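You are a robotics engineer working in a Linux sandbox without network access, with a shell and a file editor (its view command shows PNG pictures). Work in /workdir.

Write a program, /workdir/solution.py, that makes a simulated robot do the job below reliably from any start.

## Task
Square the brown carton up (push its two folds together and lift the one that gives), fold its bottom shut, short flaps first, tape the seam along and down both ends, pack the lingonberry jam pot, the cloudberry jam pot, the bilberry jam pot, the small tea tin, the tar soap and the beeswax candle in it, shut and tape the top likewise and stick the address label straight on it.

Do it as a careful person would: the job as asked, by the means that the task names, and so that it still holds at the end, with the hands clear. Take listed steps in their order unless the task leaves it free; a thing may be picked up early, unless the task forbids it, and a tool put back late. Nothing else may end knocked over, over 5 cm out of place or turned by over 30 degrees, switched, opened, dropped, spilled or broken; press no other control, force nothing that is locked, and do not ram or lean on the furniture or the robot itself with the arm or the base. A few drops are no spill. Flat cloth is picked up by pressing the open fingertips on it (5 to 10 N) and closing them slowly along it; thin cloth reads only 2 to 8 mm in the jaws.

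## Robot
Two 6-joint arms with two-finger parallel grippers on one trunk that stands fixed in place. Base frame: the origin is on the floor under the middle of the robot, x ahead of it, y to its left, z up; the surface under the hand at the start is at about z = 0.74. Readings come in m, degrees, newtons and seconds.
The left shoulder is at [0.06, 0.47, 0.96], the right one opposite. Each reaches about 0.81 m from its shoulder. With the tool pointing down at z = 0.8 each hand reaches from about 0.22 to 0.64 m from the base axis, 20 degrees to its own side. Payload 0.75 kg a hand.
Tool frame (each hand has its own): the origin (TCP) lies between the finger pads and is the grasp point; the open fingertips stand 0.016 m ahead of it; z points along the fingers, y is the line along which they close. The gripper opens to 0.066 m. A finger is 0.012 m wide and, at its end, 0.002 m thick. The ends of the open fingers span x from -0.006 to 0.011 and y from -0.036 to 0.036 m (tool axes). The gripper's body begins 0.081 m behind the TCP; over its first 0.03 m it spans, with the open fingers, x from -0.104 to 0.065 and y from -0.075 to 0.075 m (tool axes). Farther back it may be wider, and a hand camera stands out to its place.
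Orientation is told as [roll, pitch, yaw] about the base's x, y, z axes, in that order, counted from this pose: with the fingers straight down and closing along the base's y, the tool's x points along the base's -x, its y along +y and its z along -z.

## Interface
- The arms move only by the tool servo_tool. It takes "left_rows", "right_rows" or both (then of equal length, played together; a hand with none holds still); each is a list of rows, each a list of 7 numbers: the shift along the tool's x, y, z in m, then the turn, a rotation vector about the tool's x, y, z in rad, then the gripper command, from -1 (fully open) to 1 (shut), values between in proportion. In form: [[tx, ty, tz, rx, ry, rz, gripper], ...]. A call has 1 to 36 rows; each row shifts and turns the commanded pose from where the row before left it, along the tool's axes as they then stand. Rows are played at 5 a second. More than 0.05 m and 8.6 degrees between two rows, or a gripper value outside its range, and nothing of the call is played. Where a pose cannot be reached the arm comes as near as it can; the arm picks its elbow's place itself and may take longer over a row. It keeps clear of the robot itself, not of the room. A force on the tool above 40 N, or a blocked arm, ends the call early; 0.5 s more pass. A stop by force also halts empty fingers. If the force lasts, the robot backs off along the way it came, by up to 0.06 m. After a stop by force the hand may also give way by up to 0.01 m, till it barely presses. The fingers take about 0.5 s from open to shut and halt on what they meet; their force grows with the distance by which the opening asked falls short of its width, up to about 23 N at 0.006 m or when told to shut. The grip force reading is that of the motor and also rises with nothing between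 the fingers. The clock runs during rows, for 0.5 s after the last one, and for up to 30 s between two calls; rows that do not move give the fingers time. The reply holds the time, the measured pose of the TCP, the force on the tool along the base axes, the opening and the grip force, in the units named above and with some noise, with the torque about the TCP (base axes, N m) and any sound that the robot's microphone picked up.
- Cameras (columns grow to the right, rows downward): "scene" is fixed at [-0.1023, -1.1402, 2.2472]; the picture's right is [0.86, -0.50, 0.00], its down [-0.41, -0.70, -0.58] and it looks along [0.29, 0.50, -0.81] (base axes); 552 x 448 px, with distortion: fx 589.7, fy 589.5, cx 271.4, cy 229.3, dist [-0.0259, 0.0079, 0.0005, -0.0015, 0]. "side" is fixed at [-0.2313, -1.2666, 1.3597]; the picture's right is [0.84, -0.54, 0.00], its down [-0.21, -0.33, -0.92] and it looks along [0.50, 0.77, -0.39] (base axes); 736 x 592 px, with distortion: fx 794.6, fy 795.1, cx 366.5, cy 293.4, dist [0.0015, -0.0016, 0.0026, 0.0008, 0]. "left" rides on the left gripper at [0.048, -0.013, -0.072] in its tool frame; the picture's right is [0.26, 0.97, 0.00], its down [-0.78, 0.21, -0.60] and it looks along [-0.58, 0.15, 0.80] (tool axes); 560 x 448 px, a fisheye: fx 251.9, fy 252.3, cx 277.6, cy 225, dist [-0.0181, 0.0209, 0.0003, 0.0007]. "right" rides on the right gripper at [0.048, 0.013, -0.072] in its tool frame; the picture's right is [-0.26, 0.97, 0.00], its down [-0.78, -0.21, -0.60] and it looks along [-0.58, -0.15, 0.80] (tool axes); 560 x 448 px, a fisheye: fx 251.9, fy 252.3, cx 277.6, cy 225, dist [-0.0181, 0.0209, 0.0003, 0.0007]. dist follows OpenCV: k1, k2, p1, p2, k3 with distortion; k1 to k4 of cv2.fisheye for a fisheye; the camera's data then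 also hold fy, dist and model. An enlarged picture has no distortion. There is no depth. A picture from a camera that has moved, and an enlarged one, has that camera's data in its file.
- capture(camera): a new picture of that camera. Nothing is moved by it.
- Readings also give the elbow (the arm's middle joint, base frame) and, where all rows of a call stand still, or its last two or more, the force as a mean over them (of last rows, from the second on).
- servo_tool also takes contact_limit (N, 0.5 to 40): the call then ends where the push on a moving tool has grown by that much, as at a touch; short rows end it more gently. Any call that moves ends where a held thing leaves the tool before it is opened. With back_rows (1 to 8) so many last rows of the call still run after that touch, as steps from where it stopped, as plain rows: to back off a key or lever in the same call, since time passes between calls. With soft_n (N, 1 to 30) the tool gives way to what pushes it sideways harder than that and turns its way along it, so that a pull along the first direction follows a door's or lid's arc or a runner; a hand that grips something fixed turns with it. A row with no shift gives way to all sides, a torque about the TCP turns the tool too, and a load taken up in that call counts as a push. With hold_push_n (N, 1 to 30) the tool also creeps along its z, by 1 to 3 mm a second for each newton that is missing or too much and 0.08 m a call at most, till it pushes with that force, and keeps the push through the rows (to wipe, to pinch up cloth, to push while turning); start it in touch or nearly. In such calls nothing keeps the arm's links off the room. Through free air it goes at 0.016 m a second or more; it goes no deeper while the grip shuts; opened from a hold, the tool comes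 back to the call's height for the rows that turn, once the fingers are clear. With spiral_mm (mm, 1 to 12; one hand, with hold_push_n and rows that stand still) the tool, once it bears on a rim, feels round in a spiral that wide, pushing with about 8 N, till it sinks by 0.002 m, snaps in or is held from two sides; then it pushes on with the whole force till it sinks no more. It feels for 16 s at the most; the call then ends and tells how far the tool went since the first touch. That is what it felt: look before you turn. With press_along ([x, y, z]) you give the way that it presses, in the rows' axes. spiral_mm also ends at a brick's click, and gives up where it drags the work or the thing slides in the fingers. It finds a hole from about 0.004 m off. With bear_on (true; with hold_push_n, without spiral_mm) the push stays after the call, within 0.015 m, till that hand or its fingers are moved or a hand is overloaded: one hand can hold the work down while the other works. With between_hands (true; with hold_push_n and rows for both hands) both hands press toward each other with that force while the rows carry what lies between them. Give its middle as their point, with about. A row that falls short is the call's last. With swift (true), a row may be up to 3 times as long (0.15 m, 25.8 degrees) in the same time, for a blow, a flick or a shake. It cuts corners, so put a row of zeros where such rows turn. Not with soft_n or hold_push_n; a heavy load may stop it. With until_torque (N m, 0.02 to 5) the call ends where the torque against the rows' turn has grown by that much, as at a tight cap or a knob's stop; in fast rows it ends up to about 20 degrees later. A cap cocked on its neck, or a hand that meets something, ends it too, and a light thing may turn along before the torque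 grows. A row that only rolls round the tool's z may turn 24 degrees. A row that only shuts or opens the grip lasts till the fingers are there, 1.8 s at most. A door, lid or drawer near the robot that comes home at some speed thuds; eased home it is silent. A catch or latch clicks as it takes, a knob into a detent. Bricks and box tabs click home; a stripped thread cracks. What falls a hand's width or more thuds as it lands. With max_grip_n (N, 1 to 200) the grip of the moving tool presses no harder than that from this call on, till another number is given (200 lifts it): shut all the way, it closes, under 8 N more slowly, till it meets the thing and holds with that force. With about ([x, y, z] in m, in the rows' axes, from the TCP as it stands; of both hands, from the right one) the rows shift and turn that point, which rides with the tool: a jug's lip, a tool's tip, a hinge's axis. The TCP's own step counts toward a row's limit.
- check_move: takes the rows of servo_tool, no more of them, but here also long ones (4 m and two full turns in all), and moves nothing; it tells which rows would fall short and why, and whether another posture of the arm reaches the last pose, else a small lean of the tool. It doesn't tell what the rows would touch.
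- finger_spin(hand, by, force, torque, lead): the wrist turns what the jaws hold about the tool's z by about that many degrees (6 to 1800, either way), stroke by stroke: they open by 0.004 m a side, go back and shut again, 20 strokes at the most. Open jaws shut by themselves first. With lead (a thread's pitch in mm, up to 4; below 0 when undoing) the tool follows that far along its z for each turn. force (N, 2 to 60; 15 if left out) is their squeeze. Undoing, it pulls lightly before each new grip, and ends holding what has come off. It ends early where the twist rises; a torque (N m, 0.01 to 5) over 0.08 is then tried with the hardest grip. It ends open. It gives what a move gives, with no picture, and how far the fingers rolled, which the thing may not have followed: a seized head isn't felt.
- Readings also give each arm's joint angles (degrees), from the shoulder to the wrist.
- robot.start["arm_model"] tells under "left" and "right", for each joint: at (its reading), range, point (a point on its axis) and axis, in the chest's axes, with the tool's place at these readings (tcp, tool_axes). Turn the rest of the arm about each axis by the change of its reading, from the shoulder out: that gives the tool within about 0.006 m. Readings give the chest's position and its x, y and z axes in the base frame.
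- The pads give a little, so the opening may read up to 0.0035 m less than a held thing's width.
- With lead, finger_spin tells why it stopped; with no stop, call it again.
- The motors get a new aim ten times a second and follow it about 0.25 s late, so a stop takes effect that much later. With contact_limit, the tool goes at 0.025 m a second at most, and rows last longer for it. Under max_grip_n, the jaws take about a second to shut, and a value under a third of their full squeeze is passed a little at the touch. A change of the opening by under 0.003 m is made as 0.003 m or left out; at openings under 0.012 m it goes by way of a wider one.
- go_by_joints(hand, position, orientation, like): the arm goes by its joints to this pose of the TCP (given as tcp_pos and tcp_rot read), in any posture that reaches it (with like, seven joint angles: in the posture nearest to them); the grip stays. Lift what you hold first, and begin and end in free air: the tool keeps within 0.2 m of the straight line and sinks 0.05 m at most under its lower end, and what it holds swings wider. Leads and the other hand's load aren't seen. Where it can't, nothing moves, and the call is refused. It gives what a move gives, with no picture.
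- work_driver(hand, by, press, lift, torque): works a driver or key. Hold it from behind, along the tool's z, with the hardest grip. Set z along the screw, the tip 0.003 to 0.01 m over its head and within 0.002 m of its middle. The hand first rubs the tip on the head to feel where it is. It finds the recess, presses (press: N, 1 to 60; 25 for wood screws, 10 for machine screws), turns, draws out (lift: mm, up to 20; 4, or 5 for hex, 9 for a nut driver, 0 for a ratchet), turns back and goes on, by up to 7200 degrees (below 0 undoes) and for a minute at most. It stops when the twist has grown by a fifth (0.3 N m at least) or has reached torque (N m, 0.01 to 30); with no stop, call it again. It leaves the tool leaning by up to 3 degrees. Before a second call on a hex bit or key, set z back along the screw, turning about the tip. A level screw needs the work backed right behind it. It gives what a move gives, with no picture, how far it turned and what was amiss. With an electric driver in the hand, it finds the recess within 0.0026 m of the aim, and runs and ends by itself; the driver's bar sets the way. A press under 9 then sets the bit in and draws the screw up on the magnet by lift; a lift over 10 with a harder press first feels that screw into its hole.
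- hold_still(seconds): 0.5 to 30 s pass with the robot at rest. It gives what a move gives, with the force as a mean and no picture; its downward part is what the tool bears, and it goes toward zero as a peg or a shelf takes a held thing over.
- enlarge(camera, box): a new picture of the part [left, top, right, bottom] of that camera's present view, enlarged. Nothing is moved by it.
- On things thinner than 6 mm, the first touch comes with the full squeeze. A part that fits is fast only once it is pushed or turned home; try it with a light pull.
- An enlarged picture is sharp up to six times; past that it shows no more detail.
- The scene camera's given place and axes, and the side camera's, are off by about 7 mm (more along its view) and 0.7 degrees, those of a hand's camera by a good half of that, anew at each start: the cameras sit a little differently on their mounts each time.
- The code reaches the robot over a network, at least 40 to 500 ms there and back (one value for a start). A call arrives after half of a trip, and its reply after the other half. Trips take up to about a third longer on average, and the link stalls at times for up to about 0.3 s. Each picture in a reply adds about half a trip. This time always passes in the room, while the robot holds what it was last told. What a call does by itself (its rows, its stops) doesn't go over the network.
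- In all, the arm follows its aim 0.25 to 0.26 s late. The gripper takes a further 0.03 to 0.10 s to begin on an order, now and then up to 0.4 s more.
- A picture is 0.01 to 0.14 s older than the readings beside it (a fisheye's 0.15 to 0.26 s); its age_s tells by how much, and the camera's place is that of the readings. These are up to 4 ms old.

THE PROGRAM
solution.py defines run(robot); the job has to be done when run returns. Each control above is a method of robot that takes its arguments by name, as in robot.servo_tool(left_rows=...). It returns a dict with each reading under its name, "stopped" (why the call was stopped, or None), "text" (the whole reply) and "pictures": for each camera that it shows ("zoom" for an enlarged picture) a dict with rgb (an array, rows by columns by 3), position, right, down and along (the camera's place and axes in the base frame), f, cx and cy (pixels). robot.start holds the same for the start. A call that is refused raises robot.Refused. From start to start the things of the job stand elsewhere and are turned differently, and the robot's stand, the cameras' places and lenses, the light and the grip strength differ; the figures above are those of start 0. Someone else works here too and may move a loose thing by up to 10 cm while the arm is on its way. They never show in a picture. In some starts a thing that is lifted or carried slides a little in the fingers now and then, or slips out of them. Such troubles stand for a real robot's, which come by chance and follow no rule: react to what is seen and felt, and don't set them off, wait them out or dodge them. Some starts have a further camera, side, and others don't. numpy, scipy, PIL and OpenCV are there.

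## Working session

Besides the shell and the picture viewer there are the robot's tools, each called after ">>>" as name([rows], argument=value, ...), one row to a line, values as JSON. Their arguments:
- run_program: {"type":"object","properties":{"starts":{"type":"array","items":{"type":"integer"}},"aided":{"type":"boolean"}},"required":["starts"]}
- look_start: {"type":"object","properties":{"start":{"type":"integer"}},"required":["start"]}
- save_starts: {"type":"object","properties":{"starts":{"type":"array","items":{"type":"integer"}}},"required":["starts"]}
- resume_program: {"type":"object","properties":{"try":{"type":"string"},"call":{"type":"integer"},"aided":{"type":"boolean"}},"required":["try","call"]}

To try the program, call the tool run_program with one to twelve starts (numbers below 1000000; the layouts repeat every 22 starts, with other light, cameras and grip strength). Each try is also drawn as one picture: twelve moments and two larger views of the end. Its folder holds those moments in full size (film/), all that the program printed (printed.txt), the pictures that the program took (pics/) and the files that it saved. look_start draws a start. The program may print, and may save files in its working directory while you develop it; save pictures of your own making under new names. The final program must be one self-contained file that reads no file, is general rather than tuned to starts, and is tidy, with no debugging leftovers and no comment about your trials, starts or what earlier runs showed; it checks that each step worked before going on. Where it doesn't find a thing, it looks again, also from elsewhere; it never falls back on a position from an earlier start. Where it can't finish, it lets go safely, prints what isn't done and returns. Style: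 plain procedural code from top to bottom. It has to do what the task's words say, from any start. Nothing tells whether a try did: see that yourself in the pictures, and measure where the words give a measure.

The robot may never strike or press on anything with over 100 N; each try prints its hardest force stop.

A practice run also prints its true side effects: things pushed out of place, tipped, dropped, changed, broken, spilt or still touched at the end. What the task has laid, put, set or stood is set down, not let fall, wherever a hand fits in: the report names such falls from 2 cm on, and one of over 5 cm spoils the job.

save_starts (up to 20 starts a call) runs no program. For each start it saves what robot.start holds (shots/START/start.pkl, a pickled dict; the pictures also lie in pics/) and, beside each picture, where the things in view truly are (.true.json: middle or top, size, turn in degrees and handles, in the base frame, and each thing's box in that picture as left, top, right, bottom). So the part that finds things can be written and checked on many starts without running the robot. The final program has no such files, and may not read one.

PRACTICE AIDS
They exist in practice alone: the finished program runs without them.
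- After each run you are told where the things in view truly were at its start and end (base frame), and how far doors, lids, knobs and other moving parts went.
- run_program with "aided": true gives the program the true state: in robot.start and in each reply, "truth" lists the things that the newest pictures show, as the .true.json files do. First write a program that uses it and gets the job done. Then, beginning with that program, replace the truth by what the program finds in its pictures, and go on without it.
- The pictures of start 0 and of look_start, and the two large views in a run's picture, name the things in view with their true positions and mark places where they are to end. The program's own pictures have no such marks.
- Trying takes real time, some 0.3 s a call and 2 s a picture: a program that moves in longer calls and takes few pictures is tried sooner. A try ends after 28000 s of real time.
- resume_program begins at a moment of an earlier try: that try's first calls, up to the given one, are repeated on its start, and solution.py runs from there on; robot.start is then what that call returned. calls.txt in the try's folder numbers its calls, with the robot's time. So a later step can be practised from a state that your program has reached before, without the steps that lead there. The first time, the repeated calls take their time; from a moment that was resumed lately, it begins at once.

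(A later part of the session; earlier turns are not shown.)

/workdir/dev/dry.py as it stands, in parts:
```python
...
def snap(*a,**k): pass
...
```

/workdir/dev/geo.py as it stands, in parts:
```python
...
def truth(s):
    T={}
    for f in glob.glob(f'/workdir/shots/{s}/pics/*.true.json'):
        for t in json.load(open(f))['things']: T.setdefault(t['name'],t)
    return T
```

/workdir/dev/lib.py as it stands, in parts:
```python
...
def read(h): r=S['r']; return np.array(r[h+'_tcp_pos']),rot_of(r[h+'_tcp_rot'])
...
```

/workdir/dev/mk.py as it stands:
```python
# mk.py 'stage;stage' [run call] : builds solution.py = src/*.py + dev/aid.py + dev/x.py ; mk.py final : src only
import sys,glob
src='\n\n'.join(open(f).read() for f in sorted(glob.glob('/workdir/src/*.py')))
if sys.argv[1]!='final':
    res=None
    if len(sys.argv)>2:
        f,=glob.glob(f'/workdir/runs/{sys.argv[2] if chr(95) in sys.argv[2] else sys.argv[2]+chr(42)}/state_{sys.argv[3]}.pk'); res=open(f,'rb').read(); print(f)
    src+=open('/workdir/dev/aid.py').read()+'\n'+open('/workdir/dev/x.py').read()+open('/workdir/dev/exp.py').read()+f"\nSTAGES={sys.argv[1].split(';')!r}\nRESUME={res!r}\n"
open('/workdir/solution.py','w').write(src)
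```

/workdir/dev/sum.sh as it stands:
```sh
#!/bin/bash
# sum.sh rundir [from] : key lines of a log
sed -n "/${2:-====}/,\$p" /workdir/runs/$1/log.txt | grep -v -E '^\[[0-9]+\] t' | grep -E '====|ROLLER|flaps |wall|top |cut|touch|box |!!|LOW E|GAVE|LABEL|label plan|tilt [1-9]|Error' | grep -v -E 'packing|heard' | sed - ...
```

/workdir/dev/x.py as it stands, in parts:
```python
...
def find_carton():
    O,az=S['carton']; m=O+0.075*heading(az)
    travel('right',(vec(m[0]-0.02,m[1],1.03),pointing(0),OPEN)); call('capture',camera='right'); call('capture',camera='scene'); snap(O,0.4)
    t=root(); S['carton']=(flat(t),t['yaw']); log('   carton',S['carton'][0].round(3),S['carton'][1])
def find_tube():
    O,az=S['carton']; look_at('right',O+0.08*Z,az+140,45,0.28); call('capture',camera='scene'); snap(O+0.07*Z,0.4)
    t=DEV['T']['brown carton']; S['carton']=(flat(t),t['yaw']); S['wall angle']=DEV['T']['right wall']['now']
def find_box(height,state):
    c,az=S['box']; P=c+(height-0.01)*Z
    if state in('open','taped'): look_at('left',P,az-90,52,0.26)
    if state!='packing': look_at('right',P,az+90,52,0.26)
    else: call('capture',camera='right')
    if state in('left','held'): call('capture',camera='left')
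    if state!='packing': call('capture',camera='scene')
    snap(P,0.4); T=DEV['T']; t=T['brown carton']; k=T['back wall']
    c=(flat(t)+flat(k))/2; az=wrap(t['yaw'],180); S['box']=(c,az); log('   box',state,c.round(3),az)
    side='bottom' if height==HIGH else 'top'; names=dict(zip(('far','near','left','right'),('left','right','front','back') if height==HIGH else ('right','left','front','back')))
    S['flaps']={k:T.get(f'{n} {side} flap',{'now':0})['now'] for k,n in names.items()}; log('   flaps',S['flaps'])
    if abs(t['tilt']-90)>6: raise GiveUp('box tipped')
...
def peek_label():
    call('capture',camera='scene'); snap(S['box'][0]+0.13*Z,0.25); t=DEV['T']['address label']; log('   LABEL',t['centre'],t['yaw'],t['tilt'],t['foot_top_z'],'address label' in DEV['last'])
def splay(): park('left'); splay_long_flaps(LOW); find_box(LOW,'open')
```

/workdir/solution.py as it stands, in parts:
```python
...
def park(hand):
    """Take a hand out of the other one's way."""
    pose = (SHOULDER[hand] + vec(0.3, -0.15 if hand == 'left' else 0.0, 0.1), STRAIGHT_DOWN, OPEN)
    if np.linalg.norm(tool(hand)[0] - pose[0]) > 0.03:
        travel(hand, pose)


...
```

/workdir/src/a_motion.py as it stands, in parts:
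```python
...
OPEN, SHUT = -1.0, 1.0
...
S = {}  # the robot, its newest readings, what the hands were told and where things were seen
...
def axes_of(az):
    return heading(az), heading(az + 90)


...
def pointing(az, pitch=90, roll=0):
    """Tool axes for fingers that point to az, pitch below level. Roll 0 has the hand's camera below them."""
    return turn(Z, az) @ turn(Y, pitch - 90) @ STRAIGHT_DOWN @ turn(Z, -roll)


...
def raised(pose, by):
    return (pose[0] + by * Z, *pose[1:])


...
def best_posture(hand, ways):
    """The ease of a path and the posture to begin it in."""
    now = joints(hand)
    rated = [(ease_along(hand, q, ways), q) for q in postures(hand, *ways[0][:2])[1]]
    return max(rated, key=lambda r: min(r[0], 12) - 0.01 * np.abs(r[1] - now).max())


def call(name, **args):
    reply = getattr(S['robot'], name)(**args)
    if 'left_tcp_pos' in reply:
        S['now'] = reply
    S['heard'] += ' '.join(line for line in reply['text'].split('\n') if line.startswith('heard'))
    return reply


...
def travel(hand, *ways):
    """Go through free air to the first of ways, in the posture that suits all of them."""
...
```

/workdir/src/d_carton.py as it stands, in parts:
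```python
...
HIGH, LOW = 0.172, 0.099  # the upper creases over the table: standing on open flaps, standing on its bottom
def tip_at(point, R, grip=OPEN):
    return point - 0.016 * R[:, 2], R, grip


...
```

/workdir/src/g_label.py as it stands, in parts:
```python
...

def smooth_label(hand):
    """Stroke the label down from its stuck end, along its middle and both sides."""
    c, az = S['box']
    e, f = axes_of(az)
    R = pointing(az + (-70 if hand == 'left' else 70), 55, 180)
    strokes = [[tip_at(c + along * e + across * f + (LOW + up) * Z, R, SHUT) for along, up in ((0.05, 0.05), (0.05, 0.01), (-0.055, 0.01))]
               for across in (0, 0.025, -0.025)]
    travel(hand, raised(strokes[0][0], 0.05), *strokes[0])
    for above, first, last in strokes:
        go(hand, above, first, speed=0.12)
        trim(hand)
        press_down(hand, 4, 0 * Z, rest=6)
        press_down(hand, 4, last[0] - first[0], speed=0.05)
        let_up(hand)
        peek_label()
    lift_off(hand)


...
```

```bash
cd /workdir && python3 - <<'EOF'
p='src/g_label.py'; s=open(p).read()
a=s.index('def smooth_label'); b=s.index('    travel(hand, raised(strokes[0][0]')
s=s[:a]+'''def smooth_label():
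    """Stroke the label down from its stuck end, along its middle and both sides."""
    c, az = S['box']
    e, f = axes_of(az)
    plans = [(hand, [[tip_at(c + along * e + across * f + (LOW + up) * Z, pointing(az + way, 62, roll), SHUT)
                      for along, up in ((0.05, 0.05), (0.05, 0.01), (-0.055, 0.01))] for across in (0, 0.025, -0.025)])
             for hand in HANDS for way in (0, 35, -35, 70, -70) for roll in (0, 180)]
    hand, strokes = max(plans, key=lambda plan: min(best_posture(plan[0], sum(plan[1], []))[0], 15))
    park('left' if hand == 'right' else 'right')
'''+s[b:]
s=s.replace("    smooth_label(hand)","    smooth_label()")
open(p,'w').write(s)
p='dev/x.py'; s=open(p).read()
s=s.replace("call('capture',camera='right'); call('capture',camera='scene'); snap(O,0.4)","call('capture',camera='right'); snap(m,0.45,('scene','side'))")
s=s.replace("call('capture',camera='scene'); snap(O+0.07*Z,0.4)","snap(O+0.07*Z,0.4,('scene','side'))")
s=s.replace("    if state!='packing': call('capture',camera='scene')\n","    if state!='packing': snap(P,0.42,('scene',))\n")
s=s.replace("call('capture',camera='scene'); snap(S['box'][0]+0.13*Z,0.25)","snap(S['box'][0]+0.13*Z,0.25,('scene','side'))")
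open(p,'w').write(s)
EOF
python3 dev/mk.py "$(cat dev/ALL)" && python3 dev/dry.py 9 11 13 14 2>&1 | cut -c1-300
python3 - <<'EOF'
import sys; sys.path.insert(0,'/workdir/dev'); import geo,collections
c=collections.Counter(n for s in range(22) for n in geo.truth(s)); print({k.replace('brown carton ',''):v for k,v in c.items()})
EOF
```

```text
9 cpu 3 M7 P2 | GAVE WAY True 0.007 | label plan ('left', (30, 20, 90)) | ==== end 662 t1289 23:23:40 | E l look_at -3
11 cpu 3 M8 P1 | GAVE WAY True 0.007 | label plan ('left', (30, 20, 90)) | ==== end 655 t1257 23:23:43 | NEAR small l turn_over 6 | E r fold_over -6
13 cpu 3 M10 P2 | GAVE WAY True 0.007 | label plan ('right', (38, 20, 90)) | ==== end 706 t1387 23:23:46
14 cpu 2 M7 P1 | GAVE WAY True 0.007 | label plan ('left', (30, 35, 90)) | ==== end 647 t1257 23:23:49
{'lingonberry jam pot': 22, 'inside': 22, 'cloudberry jam pot': 22, 'bilberry jam pot': 22, 'small tea tin': 22, 'tar soap': 22, 'beeswax candle': 22, 'address label': 22, 'left bottom flap': 22, 'front bottom flap': 22, 'left wall': 21, 'back bottom flap': 20, 'back wall': 22, 'left top flap': 12, 'right bottom flap': 15, 'front top flap': 10, 'brown carton': 15, 'right wall': 8, 'label feeder': 5, 'red tape gun': 1, 'back top flap': 3}
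```

>>> run_program(starts=[14,13,11,9], aided=true)

```text
start 14: the program ran to its end; ended at 1547 s after 880 calls; force stops 0; side effects: none; picture: runs/084_start14/film.png
truly, at the start (base frame, m): brown carton middle [0.492, -0.179, 0.742], turned -90.0 degrees; lingonberry jam pot middle [0.463, 0.011, 0.771], turned -120.0 degrees; brown carton inside top [0.45, -0.179, 0.818], turned -90.0 degrees; cloudberry jam pot middle [0.335, 0.017, 0.771], turned -67.0 degrees; bilberry jam pot middle [0.496, 0.105, 0.771], turned -87.0 degrees; small tea tin middle [0.567, -0.004, 0.774], turned 1.0 degrees; tar soap middle [0.554, 0.266, 0.753], turned -61.0 degrees; beeswax candle middle [0.388, 0.128, 0.769], turned 46.0 degrees; address label middle [0.616, 0.113, 0.815], turned -100.0 degrees; brown carton back bottom flap middle [0.405, -0.328, 0.751], turned to 0.0 degrees (shut 90.0, open 0.0); brown carton front bottom flap middle [0.406, -0.178, 0.742], turned to 0.0 degrees (shut 90.0, open 0.0); brown carton left bottom flap middle [0.41, -0.148, 0.748], turned to 0.0 degrees (shut 90.0, open 0.0); brown carton back wall middle [0.491, -0.329, 0.751], turned to 178.0 degrees (shut 90.0, open 0.0); brown carton right bottom flap middle [0.409, -0.359, 0.744], turned to -0.0 degrees (shut 90.0, open 0.0); brown carton left wall middle [0.493, -0.149, 0.748], turned to 2.0 degrees (shut 90.0, open 0.0); brown carton right wall middle [0.491, -0.359, 0.744], turned to 2.0 degrees (shut 90.0, open 0.0)
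truly, at the end (base frame, m): brown carton middle [0.301, -0.118, 0.79], turned -4.0 degrees; lingonberry jam pot middle [0.342, -0.236, 0.779], turned -144.0 degrees; brown carton inside top [0.296, -0.194, 0.748], turned -4.0 degrees; cloudberry jam pot middle [0.222, -0.223, 0.779], turned 20.0 degrees; bilberry jam pot middle [0.342, -0.172, 0.779], turned -16.0 degrees; small tea tin middle [0.225, -0.153, 0.781], turned 46.0 degrees; tar soap middle [0.29, -0.159, 0.756], turned -91.0 degrees; beeswax candle middle [0.288, -0.228, 0.772], turned -171.0 degrees; address label middle [0.281, -0.159, 0.888], turned -113.0 degrees; brown carton front top flap middle [0.299, -0.143, 0.866], turned to 42.0 degrees (shut 90.0, open 0.0); brown carton back top flap middle [0.298, -0.246, 0.866], turned to 42.1 degrees (shut 90.0, open 0.0); brown carton right top flap middle [0.367, -0.2, 0.835], turned to 88.4 degrees (shut 90.0, open 0.0); brown carton left top flap middle [0.23, -0.189, 0.835], turned to 88.4 degrees (shut 90.0, open 0.0); brown carton right wall middle [0.405, -0.201, 0.79], turned to 87.7 degrees (shut 90.0, open 0.0); brown carton back wall middle [0.297, -0.271, 0.79], turned to 92.3 degrees (shut 90.0, open 0.0); brown carton left wall middle [0.192, -0.188, 0.79], turned to 87.7 degrees (shut 90.0, open 0.0)
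truly, parts that move: brown carton back bottom flap turns from 90 (shut) to 0 (open) degrees: 0 at the start, -4.7 to 90.3 on the way, 90 at the end; brown carton front bottom flap turns from 90 (shut) to 0 (open) degrees: 0 at the start, -4.3 to 90.3 on the way, 90 at the end; brown carton left bottom flap turns from 90 (shut) to 0 (open) degrees: 0 at the start, 0 to 110.3 on the way, 89.7 at the end; brown carton back wall turns from 90 (shut) to 0 (open) degrees: 178 at the start, 45 to 178 on the way, 92.3 at the end; brown carton right bottom flap turns from 90 (shut) to 0 (open) degrees: -0 at the start, -0 to 111.1 on the way, 89.7 at the end; brown carton left wall turns from 90 (shut) to 0 (open) degrees: 2 at the start, 2 to 102.6 on the way, 87.7 at the end; brown carton right wall turns from 90 (shut) to 0 (open) degrees: 2 at the start, 2 to 135 on the way, 87.7 at the end; brown carton back top flap turns from 90 (shut) to 0 (open) degrees: 0 at the start, -5.3 to 90.3 on the way, 42.1 at the end

start 13: the program ran to its end; ended at 1634 s after 909 calls; force stops 2, the hardest at 44 N; side effects: none; picture: runs/084_start13/film.png
truly, at the start (base frame, m): brown carton middle [0.45, -0.375, 0.742], turned -90.0 degrees; lingonberry jam pot middle [0.498, -0.055, 0.771], turned 158.0 degrees; brown carton inside top [0.408, -0.375, 0.818], turned -90.0 degrees; cloudberry jam pot middle [0.388, 0.056, 0.771], turned -103.0 degrees; bilberry jam pot middle [0.495, 0.042, 0.771], turned -72.0 degrees; small tea tin middle [0.546, -0.231, 0.774], turned -142.0 degrees; tar soap middle [0.39, -0.226, 0.753], turned 114.0 degrees; beeswax candle middle [0.315, 0.055, 0.769], turned 166.0 degrees; address label middle [0.605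, -0.12, 0.815], turned -90.0 degrees; brown carton left bottom flap middle [0.368, -0.345, 0.748], turned to 0.0 degrees (shut 90.0, open 0.0); brown carton front bottom flap middle [0.364, -0.375, 0.742], turned to 0.0 degrees (shut 90.0, open 0.0); brown carton left wall middle [0.45, -0.345, 0.748], turned to 2.0 degrees (shut 90.0, open 0.0); brown carton back bottom flap middle [0.364, -0.525, 0.751], turned to 0.0 degrees (shut 90.0, open 0.0); brown carton back wall middle [0.45, -0.525, 0.751], turned to 178.0 degrees (shut 90.0, open 0.0); brown carton left top flap middle [0.532, -0.345, 0.748], turned to 0.0 degrees (shut 90.0, open 0.0); brown carton right bottom flap middle [0.368, -0.555, 0.744], turned to -0.0 degrees (shut 90.0, open 0.0)
truly, at the end (base frame, m): brown carton middle [0.284, -0.207, 0.79], turned -3.0 degrees; lingonberry jam pot middle [0.356, -0.321, 0.779], turned 140.0 degrees; brown carton inside top [0.28, -0.284, 0.748], turned -3.0 degrees; cloudberry jam pot middle [0.218, -0.319, 0.779], turned 54.0 degrees; bilberry jam pot middle [0.345, -0.255, 0.779], turned -9.0 degrees; small tea tin middle [0.207, -0.252, 0.781], turned -139.0 degrees; tar soap middle [0.275, -0.25, 0.756], turned 91.0 degrees; beeswax candle middle [0.286, -0.319, 0.772], turned -154.0 degrees; address label middle [0.283, -0.283, 0.84], turned -89.0 degrees; brown carton right top flap middle [0.352, -0.289, 0.834], turned to 89.9 degrees (shut 90.0, open 0.0); brown carton back top flap middle [0.284, -0.323, 0.838], turned to 90.2 degrees (shut 90.0, open 0.0); brown carton front top flap middle [0.282, -0.245, 0.838], turned to 89.9 degrees (shut 90.0, open 0.0); brown carton right wall middle [0.39, -0.289, 0.79], turned to 87.6 degrees (shut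 90.0, open 0.0); brown carton left top flap middle [0.214, -0.279, 0.834], turned to 89.9 degrees (shut 90.0, open 0.0); brown carton back wall middle [0.282, -0.361, 0.79], turned to 92.4 degrees (shut 90.0, open 0.0); brown carton right bottom flap middle [0.352, -0.289, 0.745], turned to 89.7 degrees (shut 90.0, open 0.0)
truly, parts that move: brown carton left bottom flap turns from 90 (shut) to 0 (open) degrees: 0 at the start, 0 to 108 on the way, 89.7 at the end; brown carton front bottom flap turns from 90 (shut) to 0 (open) degrees: 0 at the start, 0 to 90.3 on the way, 90 at the end; brown carton left wall turns from 90 (shut) to 0 (open) degrees: 2 at the start, 2 to 98.1 on the way, 87.6 at the end; brown carton back bottom flap turns from 90 (shut) to 0 (open) degrees: 0 at the start, -5.7 to 90.3 on the way, 90 at the end; brown carton back wall turns from 90 (shut) to 0 (open) degrees: 178 at the start, 45 to 178 on the way, 92.4 at the end; brown carton left top flap turns from 90 (shut) to 0 (open) degrees: 0 at the start, 0 to 109 on the way, 89.9 at the end; brown carton right bottom flap turns from 90 (shut) to 0 (open) degrees: -0 at the start, -0.1 to 114.5 on the way, 89.7 at the end; brown carton right wall turns from 90 (shut) to 0 (open) degrees: 2 at the start, 2 to 135 on the way, 87.6 at the end

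start 11: the program ran to its end; ended at 1174 s after 844 calls; force stops 1, the hardest at 41 N; side effects: parcel left is still touched; picture: runs/084_start11/film.png
truly, at the start (base frame, m): brown carton middle [0.463, -0.125, 0.742], turned -96.0 degrees; lingonberry jam pot middle [0.582, 0.04, 0.771], turned -177.0 degrees; brown carton inside top [0.422, -0.121, 0.818], turned -96.0 degrees; cloudberry jam pot middle [0.36, 0.078, 0.771], turned 178.0 degrees; bilberry jam pot middle [0.352, 0.171, 0.771], turned 70.0 degrees; small tea tin middle [0.45, 0.185, 0.774], turned -1.0 degrees; tar soap middle [0.494, 0.282, 0.753], turned -86.0 degrees; beeswax candle middle [0.452, 0.042, 0.769], turned -46.0 degrees; address label middle [0.625, 0.159, 0.815], turned -93.0 degrees; brown carton left bottom flap middle [0.384, -0.087, 0.748], turned to 0.0 degrees (shut 90.0, open 0.0); brown carton front bottom flap middle [0.378, -0.117, 0.742], turned to 0.0 degrees (shut 90.0, open 0.0); brown carton left wall middle [0.466, -0.095, 0.748], turned to 2.0 degrees (shut 90.0, open 0.0); brown carton back bottom flap middle [0.363, -0.266, 0.751], turned to 0.0 degrees (shut 90.0, open 0.0); brown carton right bottom flap middle [0.364, -0.296, 0.744], turned to -0.0 degrees (shut 90.0, open 0.0); brown carton back wall middle [0.449, -0.274, 0.751], turned to 178.0 degrees (shut 90.0, open 0.0); brown carton right wall middle [0.446, -0.304, 0.744], turned to 2.0 degrees (shut 90.0, open 0.0)
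truly, at the end (base frame, m): brown carton middle [0.295, -0.081, 0.79], turned -8.0 degrees; lingonberry jam pot middle [0.35, -0.21, 0.779], turned 14.0 degrees; brown carton inside top [0.285, -0.157, 0.748], turned -8.0 degrees; cloudberry jam pot middle [0.217, -0.182, 0.779], turned -133.0 degrees; bilberry jam pot middle [0.357, -0.131, 0.779], turned 20.0 degrees; small tea tin middle [0.217, -0.119, 0.781], turned 95.0 degrees; tar soap middle [0.289, -0.121, 0.756], turned -99.0 degrees; beeswax candle middle [0.285, -0.19, 0.772], turned 10.0 degrees; address label middle [0.285, -0.161, 0.84], turned -102.0 degrees; brown carton right top flap middle [0.356, -0.168, 0.834], turned to 89.9 degrees (shut 90.0, open 0.0); brown carton back top flap middle [0.286, -0.196, 0.838], turned to 90.2 degrees (shut 90.0, open 0.0); brown carton right wall middle [0.394, -0.172, 0.79], turned to 87.5 degrees (shut 90.0, open 0.0); brown carton front top flap middle [0.29, -0.119, 0.838], turned to 89.7 degrees (shut 90.0, open 0.0); brown carton back wall middle [0.281, -0.234, 0.79], turned to 92.5 degrees (shut 90.0, open 0.0); brown carton left top flap middle [0.22, -0.147, 0.834], turned to 89.9 degrees (shut 90.0, open 0.0); brown carton right bottom flap middle [0.356, -0.168, 0.745], turned to 89.7 degrees (shut 90.0, open 0.0)
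truly, parts that move: brown carton left bottom flap turns from 90 (shut) to 0 (open) degrees: 0 at the start, 0 to 109.9 on the way, 89.7 at the end; brown carton front bottom flap turns from 90 (shut) to 0 (open) degrees: 0 at the start, -7.8 to 90.3 on the way, 90 at the end; brown carton left wall turns from 90 (shut) to 0 (open) degrees: 2 at the start, 2 to 100.1 on the way, 87.5 at the end; brown carton back bottom flap turns from 90 (shut) to 0 (open) degrees: 0 at the start, -2.7 to 90.3 on the way, 90 at the end; brown carton right bottom flap turns from 90 (shut) to 0 (open) degrees: -0 at the start, -0 to 108.3 on the way, 89.7 at the end; brown carton back wall turns from 90 (shut) to 0 (open) degrees: 178 at the start, 45 to 178 on the way, 92.5 at the end; brown carton right wall turns from 90 (shut) to 0 (open) degrees: 2 at the start, 2 to 135 on the way, 87.5 at the end; brown carton left top flap turns from 90 (shut) to 0 (open) degrees: 0 at the start, 0 to 107.5 on the way, 89.9 at the end

start 9: the program ran to its end; ended at 1281 s after 926 calls; force stops 3, the hardest at 45 N; side effects: parcel left is still touched; picture: runs/084_start9/film.png
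truly, at the start (base frame, m): brown carton middle [0.448, -0.206, 0.742], turned -69.0 degrees; lingonberry jam pot middle [0.614, -0.046, 0.771], turned -141.0 degrees; brown carton inside top [0.409, -0.222, 0.818], turned -69.0 degrees; cloudberry jam pot middle [0.404, 0.085, 0.771], turned 140.0 degrees; bilberry jam pot middle [0.515, 0.242, 0.771], turned -14.0 degrees; small tea tin middle [0.416, 0.276, 0.774], turned -126.0 degrees; tar soap middle [0.399, -0.024, 0.753], turned -167.0 degrees; beeswax candle middle [0.315, 0.12, 0.769], turned 53.0 degrees; address label middle [0.643, 0.073, 0.815], turned -79.0 degrees; brown carton left bottom flap middle [0.36, -0.208, 0.748], turned to 0.0 degrees (shut 90.0, open 0.0); brown carton front bottom flap middle [0.367, -0.238, 0.742], turned to 0.0 degrees (shut 90.0, open 0.0); brown carton left wall middle [0.437, -0.178, 0.748], turned to 2.0 degrees (shut 90.0, open 0.0); brown carton left top flap middle [0.514, -0.148, 0.748], turned to 0.0 degrees (shut 90.0, open 0.0); brown carton front top flap middle [0.528, -0.175, 0.742], turned to 0.0 degrees (shut 90.0, open 0.0); brown carton back bottom flap middle [0.422, -0.377, 0.751], turned to 0.0 degrees (shut 90.0, open 0.0); brown carton back wall middle [0.502, -0.346, 0.751], turned to 178.0 degrees (shut 90.0, open 0.0)
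truly, at the end (base frame, m): brown carton middle [0.282, -0.118, 0.79], turned -2.0 degrees; lingonberry jam pot middle [0.354, -0.216, 0.779], turned 33.0 degrees; brown carton inside top [0.28, -0.195, 0.748], turned -2.0 degrees; cloudberry jam pot middle [0.217, -0.232, 0.779], turned -131.0 degrees; bilberry jam pot middle [0.345, -0.162, 0.779], turned 10.0 degrees; small tea tin middle [0.203, -0.174, 0.781], turned -92.0 degrees; tar soap middle [0.279, -0.155, 0.756], turned -89.0 degrees; beeswax candle middle [0.286, -0.225, 0.772], turned 110.0 degrees; address label middle [0.285, -0.192, 0.84], turned -91.0 degrees; brown carton right top flap middle [0.351, -0.199, 0.834], turned to 89.9 degrees (shut 90.0, open 0.0); brown carton back top flap middle [0.284, -0.234, 0.838], turned to 90.2 degrees (shut 90.0, open 0.0); brown carton front top flap middle [0.281, -0.156, 0.838], turned to 90.2 degrees (shut 90.0, open 0.0); brown carton right wall middle [0.389, -0.199, 0.79], turned to 87.6 degrees (shut 90.0, open 0.0); brown carton left top flap middle [0.214, -0.191, 0.834], turned to 89.9 degrees (shut 90.0, open 0.0); brown carton back wall middle [0.283, -0.272, 0.79], turned to 92.4 degrees (shut 90.0, open 0.0); brown carton right bottom flap middle [0.351, -0.199, 0.745], turned to 89.7 degrees (shut 90.0, open 0.0)
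truly, parts that move: brown carton left bottom flap turns from 90 (shut) to 0 (open) degrees: 0 at the start, 0 to 106.1 on the way, 89.7 at the end; brown carton front bottom flap turns from 90 (shut) to 0 (open) degrees: 0 at the start, 0 to 90.3 on the way, 90 at the end; brown carton left wall turns from 90 (shut) to 0 (open) degrees: 2 at the start, 2 to 97.1 on the way, 87.6 at the end; brown carton left top flap turns from 90 (shut) to 0 (open) degrees: 0 at the start, 0 to 109 on the way, 89.9 at the end; brown carton front top flap turns from 90 (shut) to 0 (open) degrees: 0 at the start, -8.1 to 90.3 on the way, 90.2 at the end; brown carton back bottom flap turns from 90 (shut) to 0 (open) degrees: 0 at the start, -7.1 to 90.3 on the way, 90 at the end; brown carton back wall turns from 90 (shut) to 0 (open) degrees: 178 at the start, 45 to 178 on the way, 92.4 at the end; brown carton right bottom flap turns from 90 (shut) to 0 (open) degrees: -0 at the start, -0 to 113.9 on the way, 89.7 at the end
```

```bash
cd /workdir; for s in 14 13; do echo "#### $s"; dev/sum.sh 084_start$s 'tape_seam(HIGH)' | grep -v -E '^== (pack|rebox)' | cut -c1-2300; done
```

```text
#### 14
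==== tape_seam(HIGH) 247 t439| ROLLER true [26. -42. -.] lean 17 tilt 89 yaw 13 read 8 10|touch -.001| ROLLER true [159. -5. -37.] lean 13 tilt 89 yaw 12 read 141 -26| ROLLER true [123. -7. -33.] lean 18 tilt 89 yaw 11 read 97 -22| ROLLER true [121. -9. -25.] lean 17 tilt 88 yaw 11 read 91 -15|wall 1 True 9 0|wall at -.015| top down [.068 .014] 1| top at [.056 .013] 0| top at [.042 .013] 1| top at [.027 .014] 1| top at [.018 .013] 0| ROLLER true [38. 2. -1.] lean 15 tilt 89 yaw 11 read 18 11| top down [.015 .013] 1| top at [-.009 .012] 1| top at [-.037 .012] 1| top at [-.067 .013] 1| top at [-.096 .013] 1| ROLLER true [-73. . .] lean 18 tilt 87 yaw 11 read -96 11|touch -.004 0| ROLLER true [-72. 3. 2.] lean 65 tilt 81 yaw 6 read -76 8| ROLLER true [-136. 5. -15.] lean 63 tilt 83 yaw 6 read -140 -8| ROLLER true [-123. -12. -27.] lean 60 tilt 93 yaw -8 read -119 -14|wall -1 True 62 0| ROLLER true [-125. -29. -40.] lean 47 tilt 87 yaw -9 read -124 -31| ROLLER true [-126. -28. -39.] lean 33 tilt 86 yaw -9 read -125 -28
== flip 352 t629| box taped [.386 -.124] 4.0 {90, 90, 90, 89}| box open [.378 -.156] 7.0 {.6, .3, -.1, .7}| box open [.366 -.248] 3.0 {.6, .3, -.1, .1}
== splay 574 t1034| box open [.368 -.144] 4.0 {.6, .3, -1, -1}
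== shut_flaps(LOW) 591 t1062| box far [.373 -.14] 4.0 {56, .3, -1, -1}| box far [.373 -.14] 4.0 {56, 55, -1, -1}| box left [.374 -.143] 3.0 {82, 88, 36, -1}| box left [.374 -.143] 3.0 {84, 88, 44, -1}| box held [.374 -.143] 3.0 {90, 90, 90, 90}
== tape_seam(LOW) 656 t1186| ROLLER true [14. -30. -.] lean 14 tilt 93 yaw 8 read 6 10|touch -.001| ROLLER true [147. -. -41.] lean 10 tilt 94 yaw 4 read 142 -25| ROLLER true [122. -4. -41.] lean 15 tilt 93 yaw 5 read 102 -25| ROLLER true [120. -2. -23.] lean 15 tilt 93 yaw 6 read 97 -7|wall 1 False 8 0| ROLLER true [152. 15. -43.] lean 11 tilt 94 yaw 3 read 142 -25| ROLLER true [120. 9. -43.] lean 15 tilt 93 yaw 5 read 96 -25| ROLLER true [121. 12. -32.] lean 16 tilt 94 yaw 2 read 90 -14|wall 1 True 8 .013|wall at -.016| top down [.067 .021] 1| top at [.058 .021] 0| top at [.045 .021] 0| top at [.031 .021] 0| top at [.017 .021] 0| ROLLER true [25. 16. -1.] lean 12 tilt 93 yaw 4 read 17 19| top down [.014 .021] 0| top at [-.013 .021] 0| top at [-.042 .021] 0| top at [-.06 .021] 0| top at [-.08 .018] 0| ROLLER true [-44. 9. -1.] lean 23 tilt 91 yaw 5 read -80 16|touch .007 0| ROLLER true [-70. 44. -2.] lean 61 tilt 91 yaw -2 read -80 19| ROLLER true [-128. 49. -15.] lean 61 tilt 92 yaw -3 read -140 4| ROLLER true [-124. 19. -42.] lean 53 tilt 95 yaw -17 read -109 -0| ROLLER true [-125. 18. -58.] lean 52 tilt 95 yaw -17 read -109 -14|wall -1 False 62 0| ROLLER true [-136. 29. -18.] lean 60 tilt 93 yaw -14 read -139 5| ROLLER true [-125. 28. -35.] lean 54 tilt 94 yaw -17 read -117 -1| ROLLER true [-124. 28. -50.] lean 55 tilt 94 yaw -17 read -115 -14|wall -1 False 62 .013| ROLLER true [-145. -1. -23.] lean 58 tilt 93 yaw -17 read -140 4| ROLLER true [-124. -12. -39.] lean 52 tilt 92 yaw -20 read -105 -2| ROLLER true [-124. -13. -53.]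 lean 52 tilt 92 yaw -21 read -102 -13|wall -1 False 62 -.026| ROLLER true [-130. -16. -60.] lean 38 tilt 85 yaw -20 read -107 -30| ROLLER true [-143. -11. -57.] lean 25 tilt 81 yaw -19 read -116 -30| ROLLER true [-158. -1. -51.] lean 15 tilt 80 yaw -17 read -129 -27| ROLLER true [-173. 9. -44.] lean 6 tilt 79 yaw -17 read -142 -24|cut 16 
== stick_label 832 t1458|label plan ('left', (30, 35, 90))| LABEL [.387, -.155, .912] -93.0 12 [.899, .926] True| LABEL [.363, -.153, .873] -93.0 28 [.846, .899] True| LABEL [.364, -.154, .854] -94.0 25 [.839, .869] True| LABEL [.367, -.154, .85] -95.0 6 [.839, .86] True| LABEL [.364, -.151, .847] -96.0 15 [.834, .861] True| LABEL [.313, -.141, .874] -94.0 32 [.848, .901] True| LABEL [.275, -.148, .879] -90.0 37 [.848, .909] True| LABEL [.261, -.159, .888] -115.0 41 [.845, .931] True
== end 880 t1547|
#### 13
==== tape_seam(HIGH) 297 t529| ROLLER true [9. -21. 1.] lean 13 tilt 95 yaw 4 read 2 15|touch .003| ROLLER true [147. -4. -34.] lean 10 tilt 94 yaw 3 read 143 -18| ROLLER true [121. -10. -35.] lean 13 tilt 93 yaw 4 read 107 -20|wall 1 True 8 0|wall at .000| top down [.083 .013] 2| top at [.068 .013] 0| top at [.057 .013] 1| top at [.037 .013] 1| top at [.02 .013] 1| ROLLER true [28. 11. .] lean 13 tilt 96 yaw 3 read 20 16| top down [.019 .013] 0| top at [-.012 .013] 1| top at [-.042 .012] 1| top at [-.062 .012] 1| top at [-.099 .01] 1| ROLLER true [-71. 9. .] lean 20 tilt 94 yaw 3 read -99 13|touch -.009 1| ROLLER true [-80. 6. 1.] lean 67 tilt 88 yaw 4 read -77 3| ROLLER true [-145. 7. -17.] lean 64 tilt 89 yaw 3 read -141 -14| ROLLER true [-122. 7. -27.] lean 61 tilt 90 yaw 2 read -113 -18|wall -1 True 62 0| ROLLER true [-122. -7. -40.] lean 47 tilt 88 yaw 1 read -118 -33| ROLLER true [-127. -12. -47.] lean 32 tilt 87 yaw 1 read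 -124 -38
== flip 397 t713| box taped [.356 -.13] -3.0 {89, 89, 89, 90}| box open [.32 -.194] -6.0 {1, .0, -.1, .8}| box open [.364 -.25] 2.0 {1, .0, -.1, .4}
== splay 650 t1180| box open [.35 -.136] 6.0 {1, .0, -1, -1}
== shut_flaps(LOW) 667 t1207| box far [.354 -.132] 6.0 {55, .0, -1, -1}| box far [.353 -.133] 6.0 {55, 56, -1, -1}| box left [.354 -.133] 6.0 {82, 88, 35, -1}| box left [.354 -.133] 6.0 {83, 88, 42, -1}| box held [.354 -.133] 6.0 {90, 90, 89, 90}
== tape_seam(LOW) 732 t1330| ROLLER true [9. -27. -1.] lean 13 tilt 94 yaw 2 read 7 19|touch .007| ROLLER true [142. -9. -37.] lean 9 tilt 92 yaw 3 read 142 -17| ROLLER true [121. -11. -36.] lean 13 tilt 92 yaw 3 read 109 -15| ROLLER true [121. -11. -34.] lean 14 tilt 92 yaw 2 read 106 -14|wall 1 True 8 0|wall at -.001| top down [.087 .012] 1| top at [.073 .012] 1| top at [.054 .012] 1| top at [.035 .012] 1| top at [.017 .012] 1| ROLLER true [25. -2. -1.] lean 13 tilt 92 yaw 1 read 17 19| top down [.014 .012] 0| top at [-.014 .012] 1| top at [-.043 .012] 1| top at [-.073 .012] 1| top at [-.103 .011] 1| ROLLER true [-93. -. -1.] lean 13 tilt 92 yaw 1 read -103 19|touch .013 0| ROLLER true [-81. 10. 18.] lean 64 tilt 89 yaw 6 read -82 25| ROLLER true [-139. 12. 4.] lean 65 tilt 90 yaw 6 read -140 11| ROLLER true [-77. 7. -1.] lean 64 tilt 89 yaw 6 read -76 8| ROLLER true [-72. 13. -1.] lean 67 tilt 89 yaw 6 read -71 6|wall -1 True 62 0| ROLLER true [-61. 12. -1.] lean 53 tilt 91 yaw 7 read -69 3| LOW EASE -0 right cut_tape:1125| ROLLER true [-54. 11. -1.] lean 47 tilt 91 yaw 7 read -68 3|[834] !! ["right hand out of reach, approached as far as the arm can: row 1 (row 1: the arm can't take that pose from this posture| ROLLER true [-55. 11. -1.] lean 46 tilt 91 yaw 7 read -71 2|[837] !! ["right hand out of reach, approached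 as far as the arm can: row 1 (row 1: the arm can't take that pose from this posture| ROLLER true [-55. 12. -1.] lean 45 tilt 92 yaw 6 read -72 2
== stick_label 850 t1532| box taped [.362 -.27] 1.0 {90, 90, 89, 90}|label plan ('right', (38, 20, 90))| LABEL [.374, -.268, .892] -87.0 48 [.851, .933] True| LABEL [.368, -.269, .853] -86.0 3 [.84, .866] True| LABEL [.367, -.269, .852] -86.0 2 [.84, .864] True| LABEL [.365, -.269, .848] -86.0 8 [.84, .857] True| LABEL [.364, -.27, .841] -86.0 2 [.84, .841] True| LABEL [.289, -.272, .84] -84.0 0 [.84, .841] True|[899] !! ['stopped in row 7 (right hand): the force on the tool passed its limit at 44 N (the readings are from after the stop)| LABEL [.283, -.282, .84] -89.0 0 [.84, .841] True|[905] !! ['stopped in row 7 (right hand): the force on the tool passed its limit at 41 N (the readings are from after the stop)| LABEL [.283, -.283, .84] -89.0 0 [.84, .841] True
== end 909 t1634|
```

```bash
cd /workdir && for s in 11 9; do echo "#### $s"; dev/sum.sh 084_start$s 'tape_seam(HIGH)' | grep -v -E '^== (pack|rebox|splay|shut)' | sed -E 's/ROLLER true //g; s/ top at \[[^]]*\]//g; s/lean /L/g; s/tilt /T/g; s/yaw /Y/g; s/LABEL //g; s/ True//g' | cut -c1-1300; done; grep -h "heard" runs/084_start14/log.txt | sed -E 's/.*heard//' | sort | uniq -c | sort -rn | head; ls runs/084_start13 | grep -E 'tape_seam|stick' | grep png | tr '\n' ' ' | sed 's/_tape_seam//g; s/.png//g; s/_stick_label/_L/g' | cut -c1-1500
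```

```text
#### 11
==== tape_seam(HIGH) 267 t363| [-4. -17. 1.] L9 T97 Y3 read 1 13|touch .000| [136. -4. -35.] L7 T96 Y2 read 141 -23| [121. -8. -34.] L10 T96 Y2 read 117 -21|wall 1 8 0|wall at .009| top down [.093 .013] 1| 0| 1| 1| 1| [14. 10. 1.] L9 T97 Y3 read 18 14| top down [.017 .012] 0| 1| 1| 1| 1| [-104. 12. 1.] L9 T97 Y-0 read -102 14|touch -.003 0| [-74. -5. -.] L63 T92 Y4 read -78 9| [-138. -4. -17.] L62 T93 Y3 read -142 -8| [-121. -12. -32.] L56 T95 Y-2 read -114 -9| [-121. -13. -51.] L56 T95 Y-2 read -112 -28|wall -1 False 62 0| [-149. -6. -30.] L57 T94 Y-3 read -140 -5| [-122. 1. -38.] L54 T96 Y-3 read -110 -10|wall -1 62 .013| [-131. -16. -52.] L39 T92 Y-6 read -116 -27| [-130. -5. -50.] L28 T92 Y0 read -117 -28| [-136. -2. -43.] L20 T93 Y1 read -118 -24| [-135. 3. -41.] L12 T94 Y1 read -117 -24|cut 16 
== flip 388 t514| box taped [.394 -.13] -3.0 {90, 90, 89, 90}| box open [.394 -.089] 2.0 {.0, .3, -.7, .7}| box open [.38 -.248] .0 {.0, .3, -.7, .4}
== tape_seam(LOW) 697 t972| [-2. -6. 1.] L10 T100 Y0 read 5 19|touch .006| [134. -5. -36.] L6 T99 Y3 read 140 -18| [120. -11. -34.] L10 T98 Y4 read 120 -15|wall 1 8 0|wall at .013| top down [.102 .013] 1| 1| 1| 1| 1| [10. 1. .] L9 T99 Y1 read 15 19| top down [.013 .013] 0| 1| 1| 1| 1| [-114. -2. -5.] L8 T98 Y2 read -109 15|touch .002 0| [-68. -2. 4.] L62 T95 Y6 read -81 14| [-127. -3. -11.] L62 T95 Y6 read -139 -1| [-121. -10. -34.] L55 T96 Y2 read -119 -5|wall -1 62 0| [-127. -24. -47.] L40 T94 Y-0 read -121 -18| [-132. -29. -51.] L27 T93 Y-1 read -121 -22| [-141. -22. -47.] L20 T94 Y1 read -125 -19| [-136. -18. -45.] L13 T95 Y2 read -124 -20|cut 16 
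== stick_label 796 t1106|label plan ('left', (30, 20, 90))| [.393, -.153, .889] -97.0 40 [.855, .924]| [.38, -.152, .849] -97.0 0 [.84, .858]| [.38, -.152, .849] -97.0 0 [.84, .858]| [.378, -.152, .844] -98.0 0 [.84, .849]| [.377, -.151, .84] -98.0 0 [.84, .841]| [.323, -.148, .84] -98.0 0 [.84, .841]| [.28, -.15, .84] -97.0 0 [.84, .841]|[840] !! ['stopped in row 9 (right hand): the force on the tool passed its limit at 41 N (the readings are from after the stop)| [.285, -.161, .84] -102.0 0 [.84, .841]
== end 844 t1174|
#### 9
==== tape_seam(HIGH) 273 t383| [17. -30. -1.] L16 T92 Y4 read 3 18|touch .005| [155. -3. -37.] L13 T91 Y3 read 141 -18| [122. -8. -37.] L16 T90 Y5 read 102 -17|wall 1 8 0|wall at -.004| top down [.08 .013] 1| 1| 1| 1| 1| [35. 9. -1.] L16 T92 Y4 read 21 18| top down [.019 .011] 0| 1| 1| 1| 1| [-81. 10. -1.] L17 T91 Y5 read -101 15|touch -.019 1| [-84. 20. 4.] L68 T87 Y5 read -79 -7| [-150. 25. -14.] L67 T89 Y6 read -140 -24| [-120. 29. -13.] L67 T88 Y7 read -111 -24| [-121. 21. -41.] L62 T90 Y4 read -106 -41|wall -1 False 62 0| [-158. 33. -26.] L64 T89 Y5 read -142 -26| [-122. 35. -40.] L59 T92 Y2 read -96 -27| [-121. 33. -56.] L59 T92 Y2 read -94 -41|wall -1 False 62 .013| [-163. 2. -33.] L61 T92 Y1 read -140 -23| [-122. 9. -41.] L59 T92 Y2 read -98 -29|wall -1 62 -.026| [-124. -12. -55.] L44 T89 Y-1 read -107 -46| [-126. -20. -57.] L30 T88 Y-3 read -119 -47
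== flip 418 t571| box taped [.391 -.138] 2.0 {90, 90, 90, 90}| box open [.346 -.143] -9.0 {-.0, -.0, -.4, 5}| LOW EASE (travel) -3 left look_at:1452| box open [.387 -.251] 7.0 {-.0, -.0, -.4, 3}
== tape_seam(LOW) 711 t1018| [14. -32. -1.] L16 T91 Y6 read 6 21|touch .008| [150. -1. -39.] L11 T91 Y4 read 141 -17| [121. -4. -36.] L15 T91 Y5 read 106 -14|wall 1 8 0|wall at -.001| top down [.09 .013] 1| 0| 1| 1| 1| [26. 5. -2.] L15 T91 Y5 read 15 21| top down [.013 .012] 0| 1| 1| 1| 1| [-81. 3. -1.] L17 T90 Y6 read -99 19|[772] !! ["right hand out of reach, approached as far as the arm can: row 12 (row 12: the arm can't take that pose from this postu|[773] !! ["right hand out of reach, approached as far as the arm can: row 1 (row 1: the arm can't take that pose from this posture| LOW EASE -3 right press_down:217|[775] !! ["right hand out of reach, approached as far as the arm can: row 2 (row 2: the arm can't take that pose from this posture|touch .020 0| [-68. 14. 38.] L54 T88 Y6 read -80 33| LOW EASE -5 right let_up:225| LOW EASE -1 right settle_gun:1063| LOW EASE -1 right settle_gun:1063| [-147. 26. 22.] L67 T88 Y7 read -140 16| LOW EASE -2 right press_on_wall:1080| LOW EASE -2 right press_on_wall:1080| LOW EASE -2 right press_on_wall:1080| LOW EASE -2 right press_on_wall:1080| LOW EASE -2 right press_on_wall:1080| LOW EASE -2 right press_on_wall:1080| LOW EASE -2 right press_on_wall:1080| LOW EASE -2 right press_on_wall:1080| LOW EASE -2 right press_on_wall:1080| LOW EASE 
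== stick_label 877 t1212|label plan ('left', (30, 35, 90))| [.405, -.131, .887] -79.0 41 [.852, .923]| [.397, -.131, .849] -79.0 2 [.839, .859]| [.397, -.131, .849] -79.0 2 [.839, .859]| [.396, -.131, .845] -79.0 2 [.839, .851]| [.395, -.131, .84] -79.0 0 [.84, .84]| [.334, -.143, .84] -77.0 0 [.84, .84]| [.295, -.174, .84] -82.0 0 [.84, .84]|[922] !! ['stopped in row 11 (right hand): the force on the tool passed its limit at 40 N (the readings are from after the stop)| [.285, -.192, .84] -91.0 0 [.84, .84]
== end 926 t1281|
     12 : rip']
      2 : snap']
      1 : snap
p299_right p300_side p314_left p315_scene p320_left p321_scene p332_left p333_scene p340_left p341_scene p351_left p352_scene p364_left p365_scene p370_left p371_scene p379_left p380_scene p382_left p383_scene p385_left p386_scene p397_side p734_right p735_side p749_left p750_scene p755_left p756_scene p766_left p767_scene p769_left p770_scene p777_left p778_scene p788_left p789_scene p801_left p802_scene p807_left p808_scene p821_left p822_scene p826_left p827_scene p829_left p830_scene p832_left p833_scene p835_left p836_scene p838_left p839_scene p850_side p858_L_left p860_L_right p861_L_scene p862_L_side p868_L_right p873_L_scene p874_L_side p876_L_scene p877_L_side p879_L_scene p880_L_side p882_L_scene p883_L_side p885_L_scene p886_L_side p895_L_scene p896_L_side p901_L_scene p902_L_side p907_L_scene p908_L_side 
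```

View /workdir/runs/084_start13/film.png

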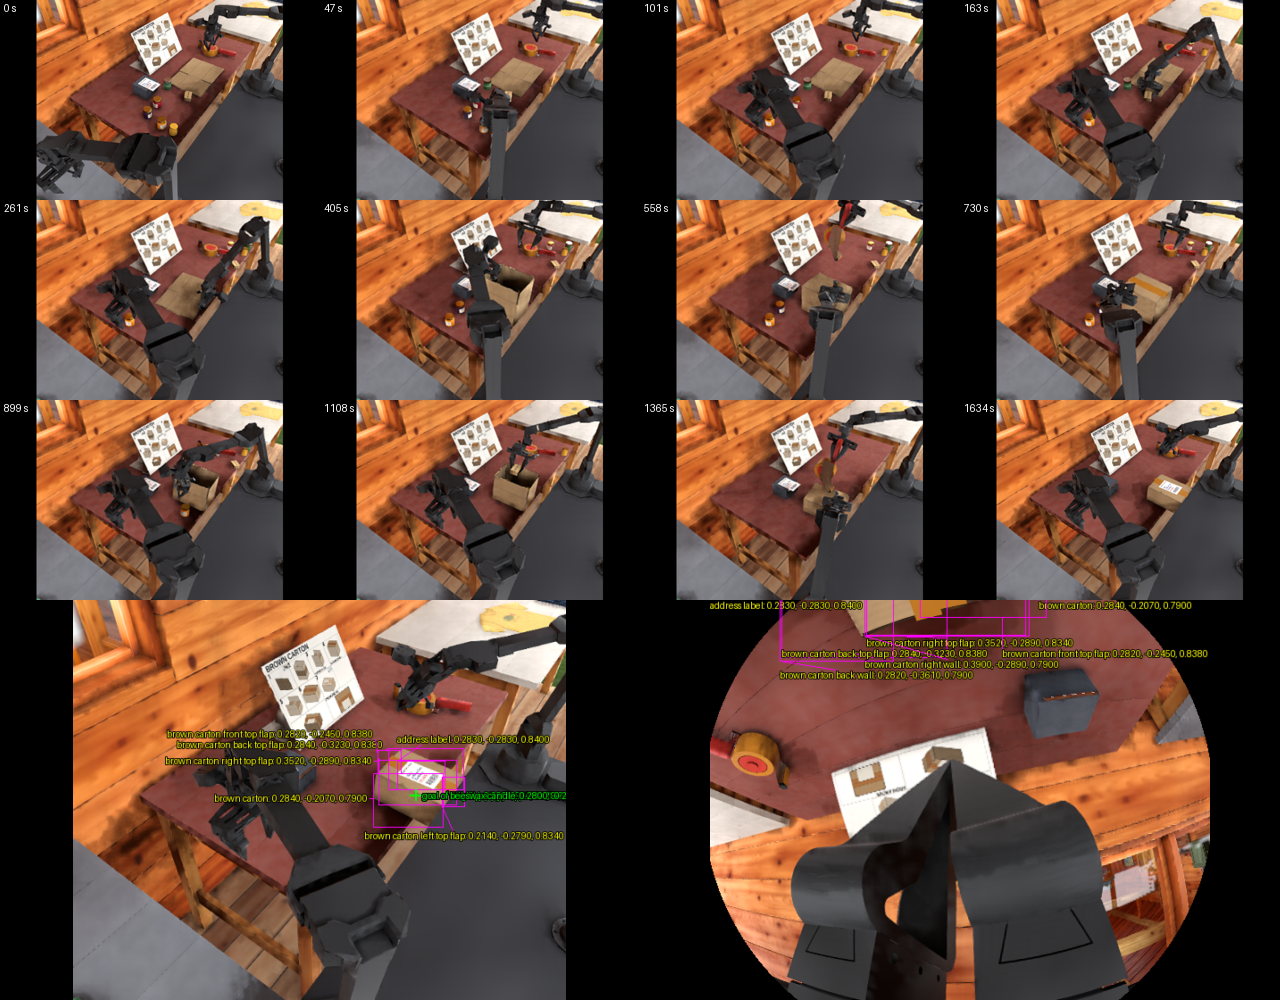

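```bash
cd /workdir && cat dev/mont.py | head -20; ls runs/084_start11 | grep -E 'tape_seam_side|stick.*side' | grep png | tr '\n' ' '; python3 dev/mont.py a 3 0.55 runs/084_start13/p397*side.png runs/084_start13/p850*side.png runs/084_start13/p908*side.png runs/084_start11/p388*side.png runs/084_start11/p796*side.png runs/084_start9/p877*side.png
```

```text
import sys, cv2, numpy as np
def mont(files, out, cols=3, scale=1.0, labels=None):
    ims=[]
    for i,f in enumerate(files):
        im=cv2.imread(f) if isinstance(f,str) else f
        if im is None: im=np.zeros((448,560,3),np.uint8)
        if scale!=1: im=cv2.resize(im,None,fx=scale,fy=scale,interpolation=cv2.INTER_AREA if scale<1 else cv2.INTER_CUBIC)
        im=im.copy()
        lab=labels[i] if labels else (f[-28:] if isinstance(f,str) else str(i))
        cv2.putText(im,lab,(4,14),0,0.45,(0,0,0),3); cv2.putText(im,lab,(4,14),0,0.45,(0,255,255),1)
        ims.append(im)
    h=max(i.shape[0] for i in ims); w=max(i.shape[1] for i in ims)
    rows=(len(ims)+cols-1)//cols
    M=np.zeros((rows*h,cols*w,3),np.uint8)
    for k,im in enumerate(ims):
        M[(k//cols)*h:(k//cols)*h+im.shape[0],(k%cols)*w:(k%cols)*w+im.shape[1]]=im
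    cv2.imwrite(out,M)
if __name__=='__main__':
    mont(sys.argv[4:],sys.argv[1],int(sys.argv[2]),float(sys.argv[3]))
p270_tape_seam_side.png p388_tape_seam_side.png p700_tape_seam_side.png p796_tape_seam_side.png p808_stick_label_side.png p811_stick_label_side.png p814_stick_label_side.png p817_stick_label_side.png p820_stick_label_side.png p831_stick_label_side.png p837_stick_label_side.png p843_stick_label_side.png Traceback (most recent call last):
  File "/workdir/dev/mont.py", line 19, in <module>
    mont(sys.argv[4:],sys.argv[1],int(sys.argv[2]),float(sys.argv[3]))
    ~~~~^^^^^^^^^^^^^^^^^^^^^^^^^^^^^^^^^^^^^^^^^^^^^^^^^^^^^^^^^^^^^^
  File "/workdir/dev/mont.py", line 17, in mont
    cv2.imwrite(out,M)
    ~~~~~~~~~~~^^^^^^^
cv2.error: OpenCV(4.12.0) /io/opencv/modules/imgcodecs/src/loadsave.cpp:1051: error: (-2:Unspecified error) could not find a writer for the specified extension in function 'imwrite_'
```

```bash
cd /workdir && python3 dev/mont.py v/a.png 3 0.55 runs/084_start13/p397*side.png runs/084_start13/p850*side.png runs/084_start13/p908*side.png runs/084_start11/p388*side.png runs/084_start11/p796*side.png runs/084_start9/p877*side.png
```

```text
(no output)
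```

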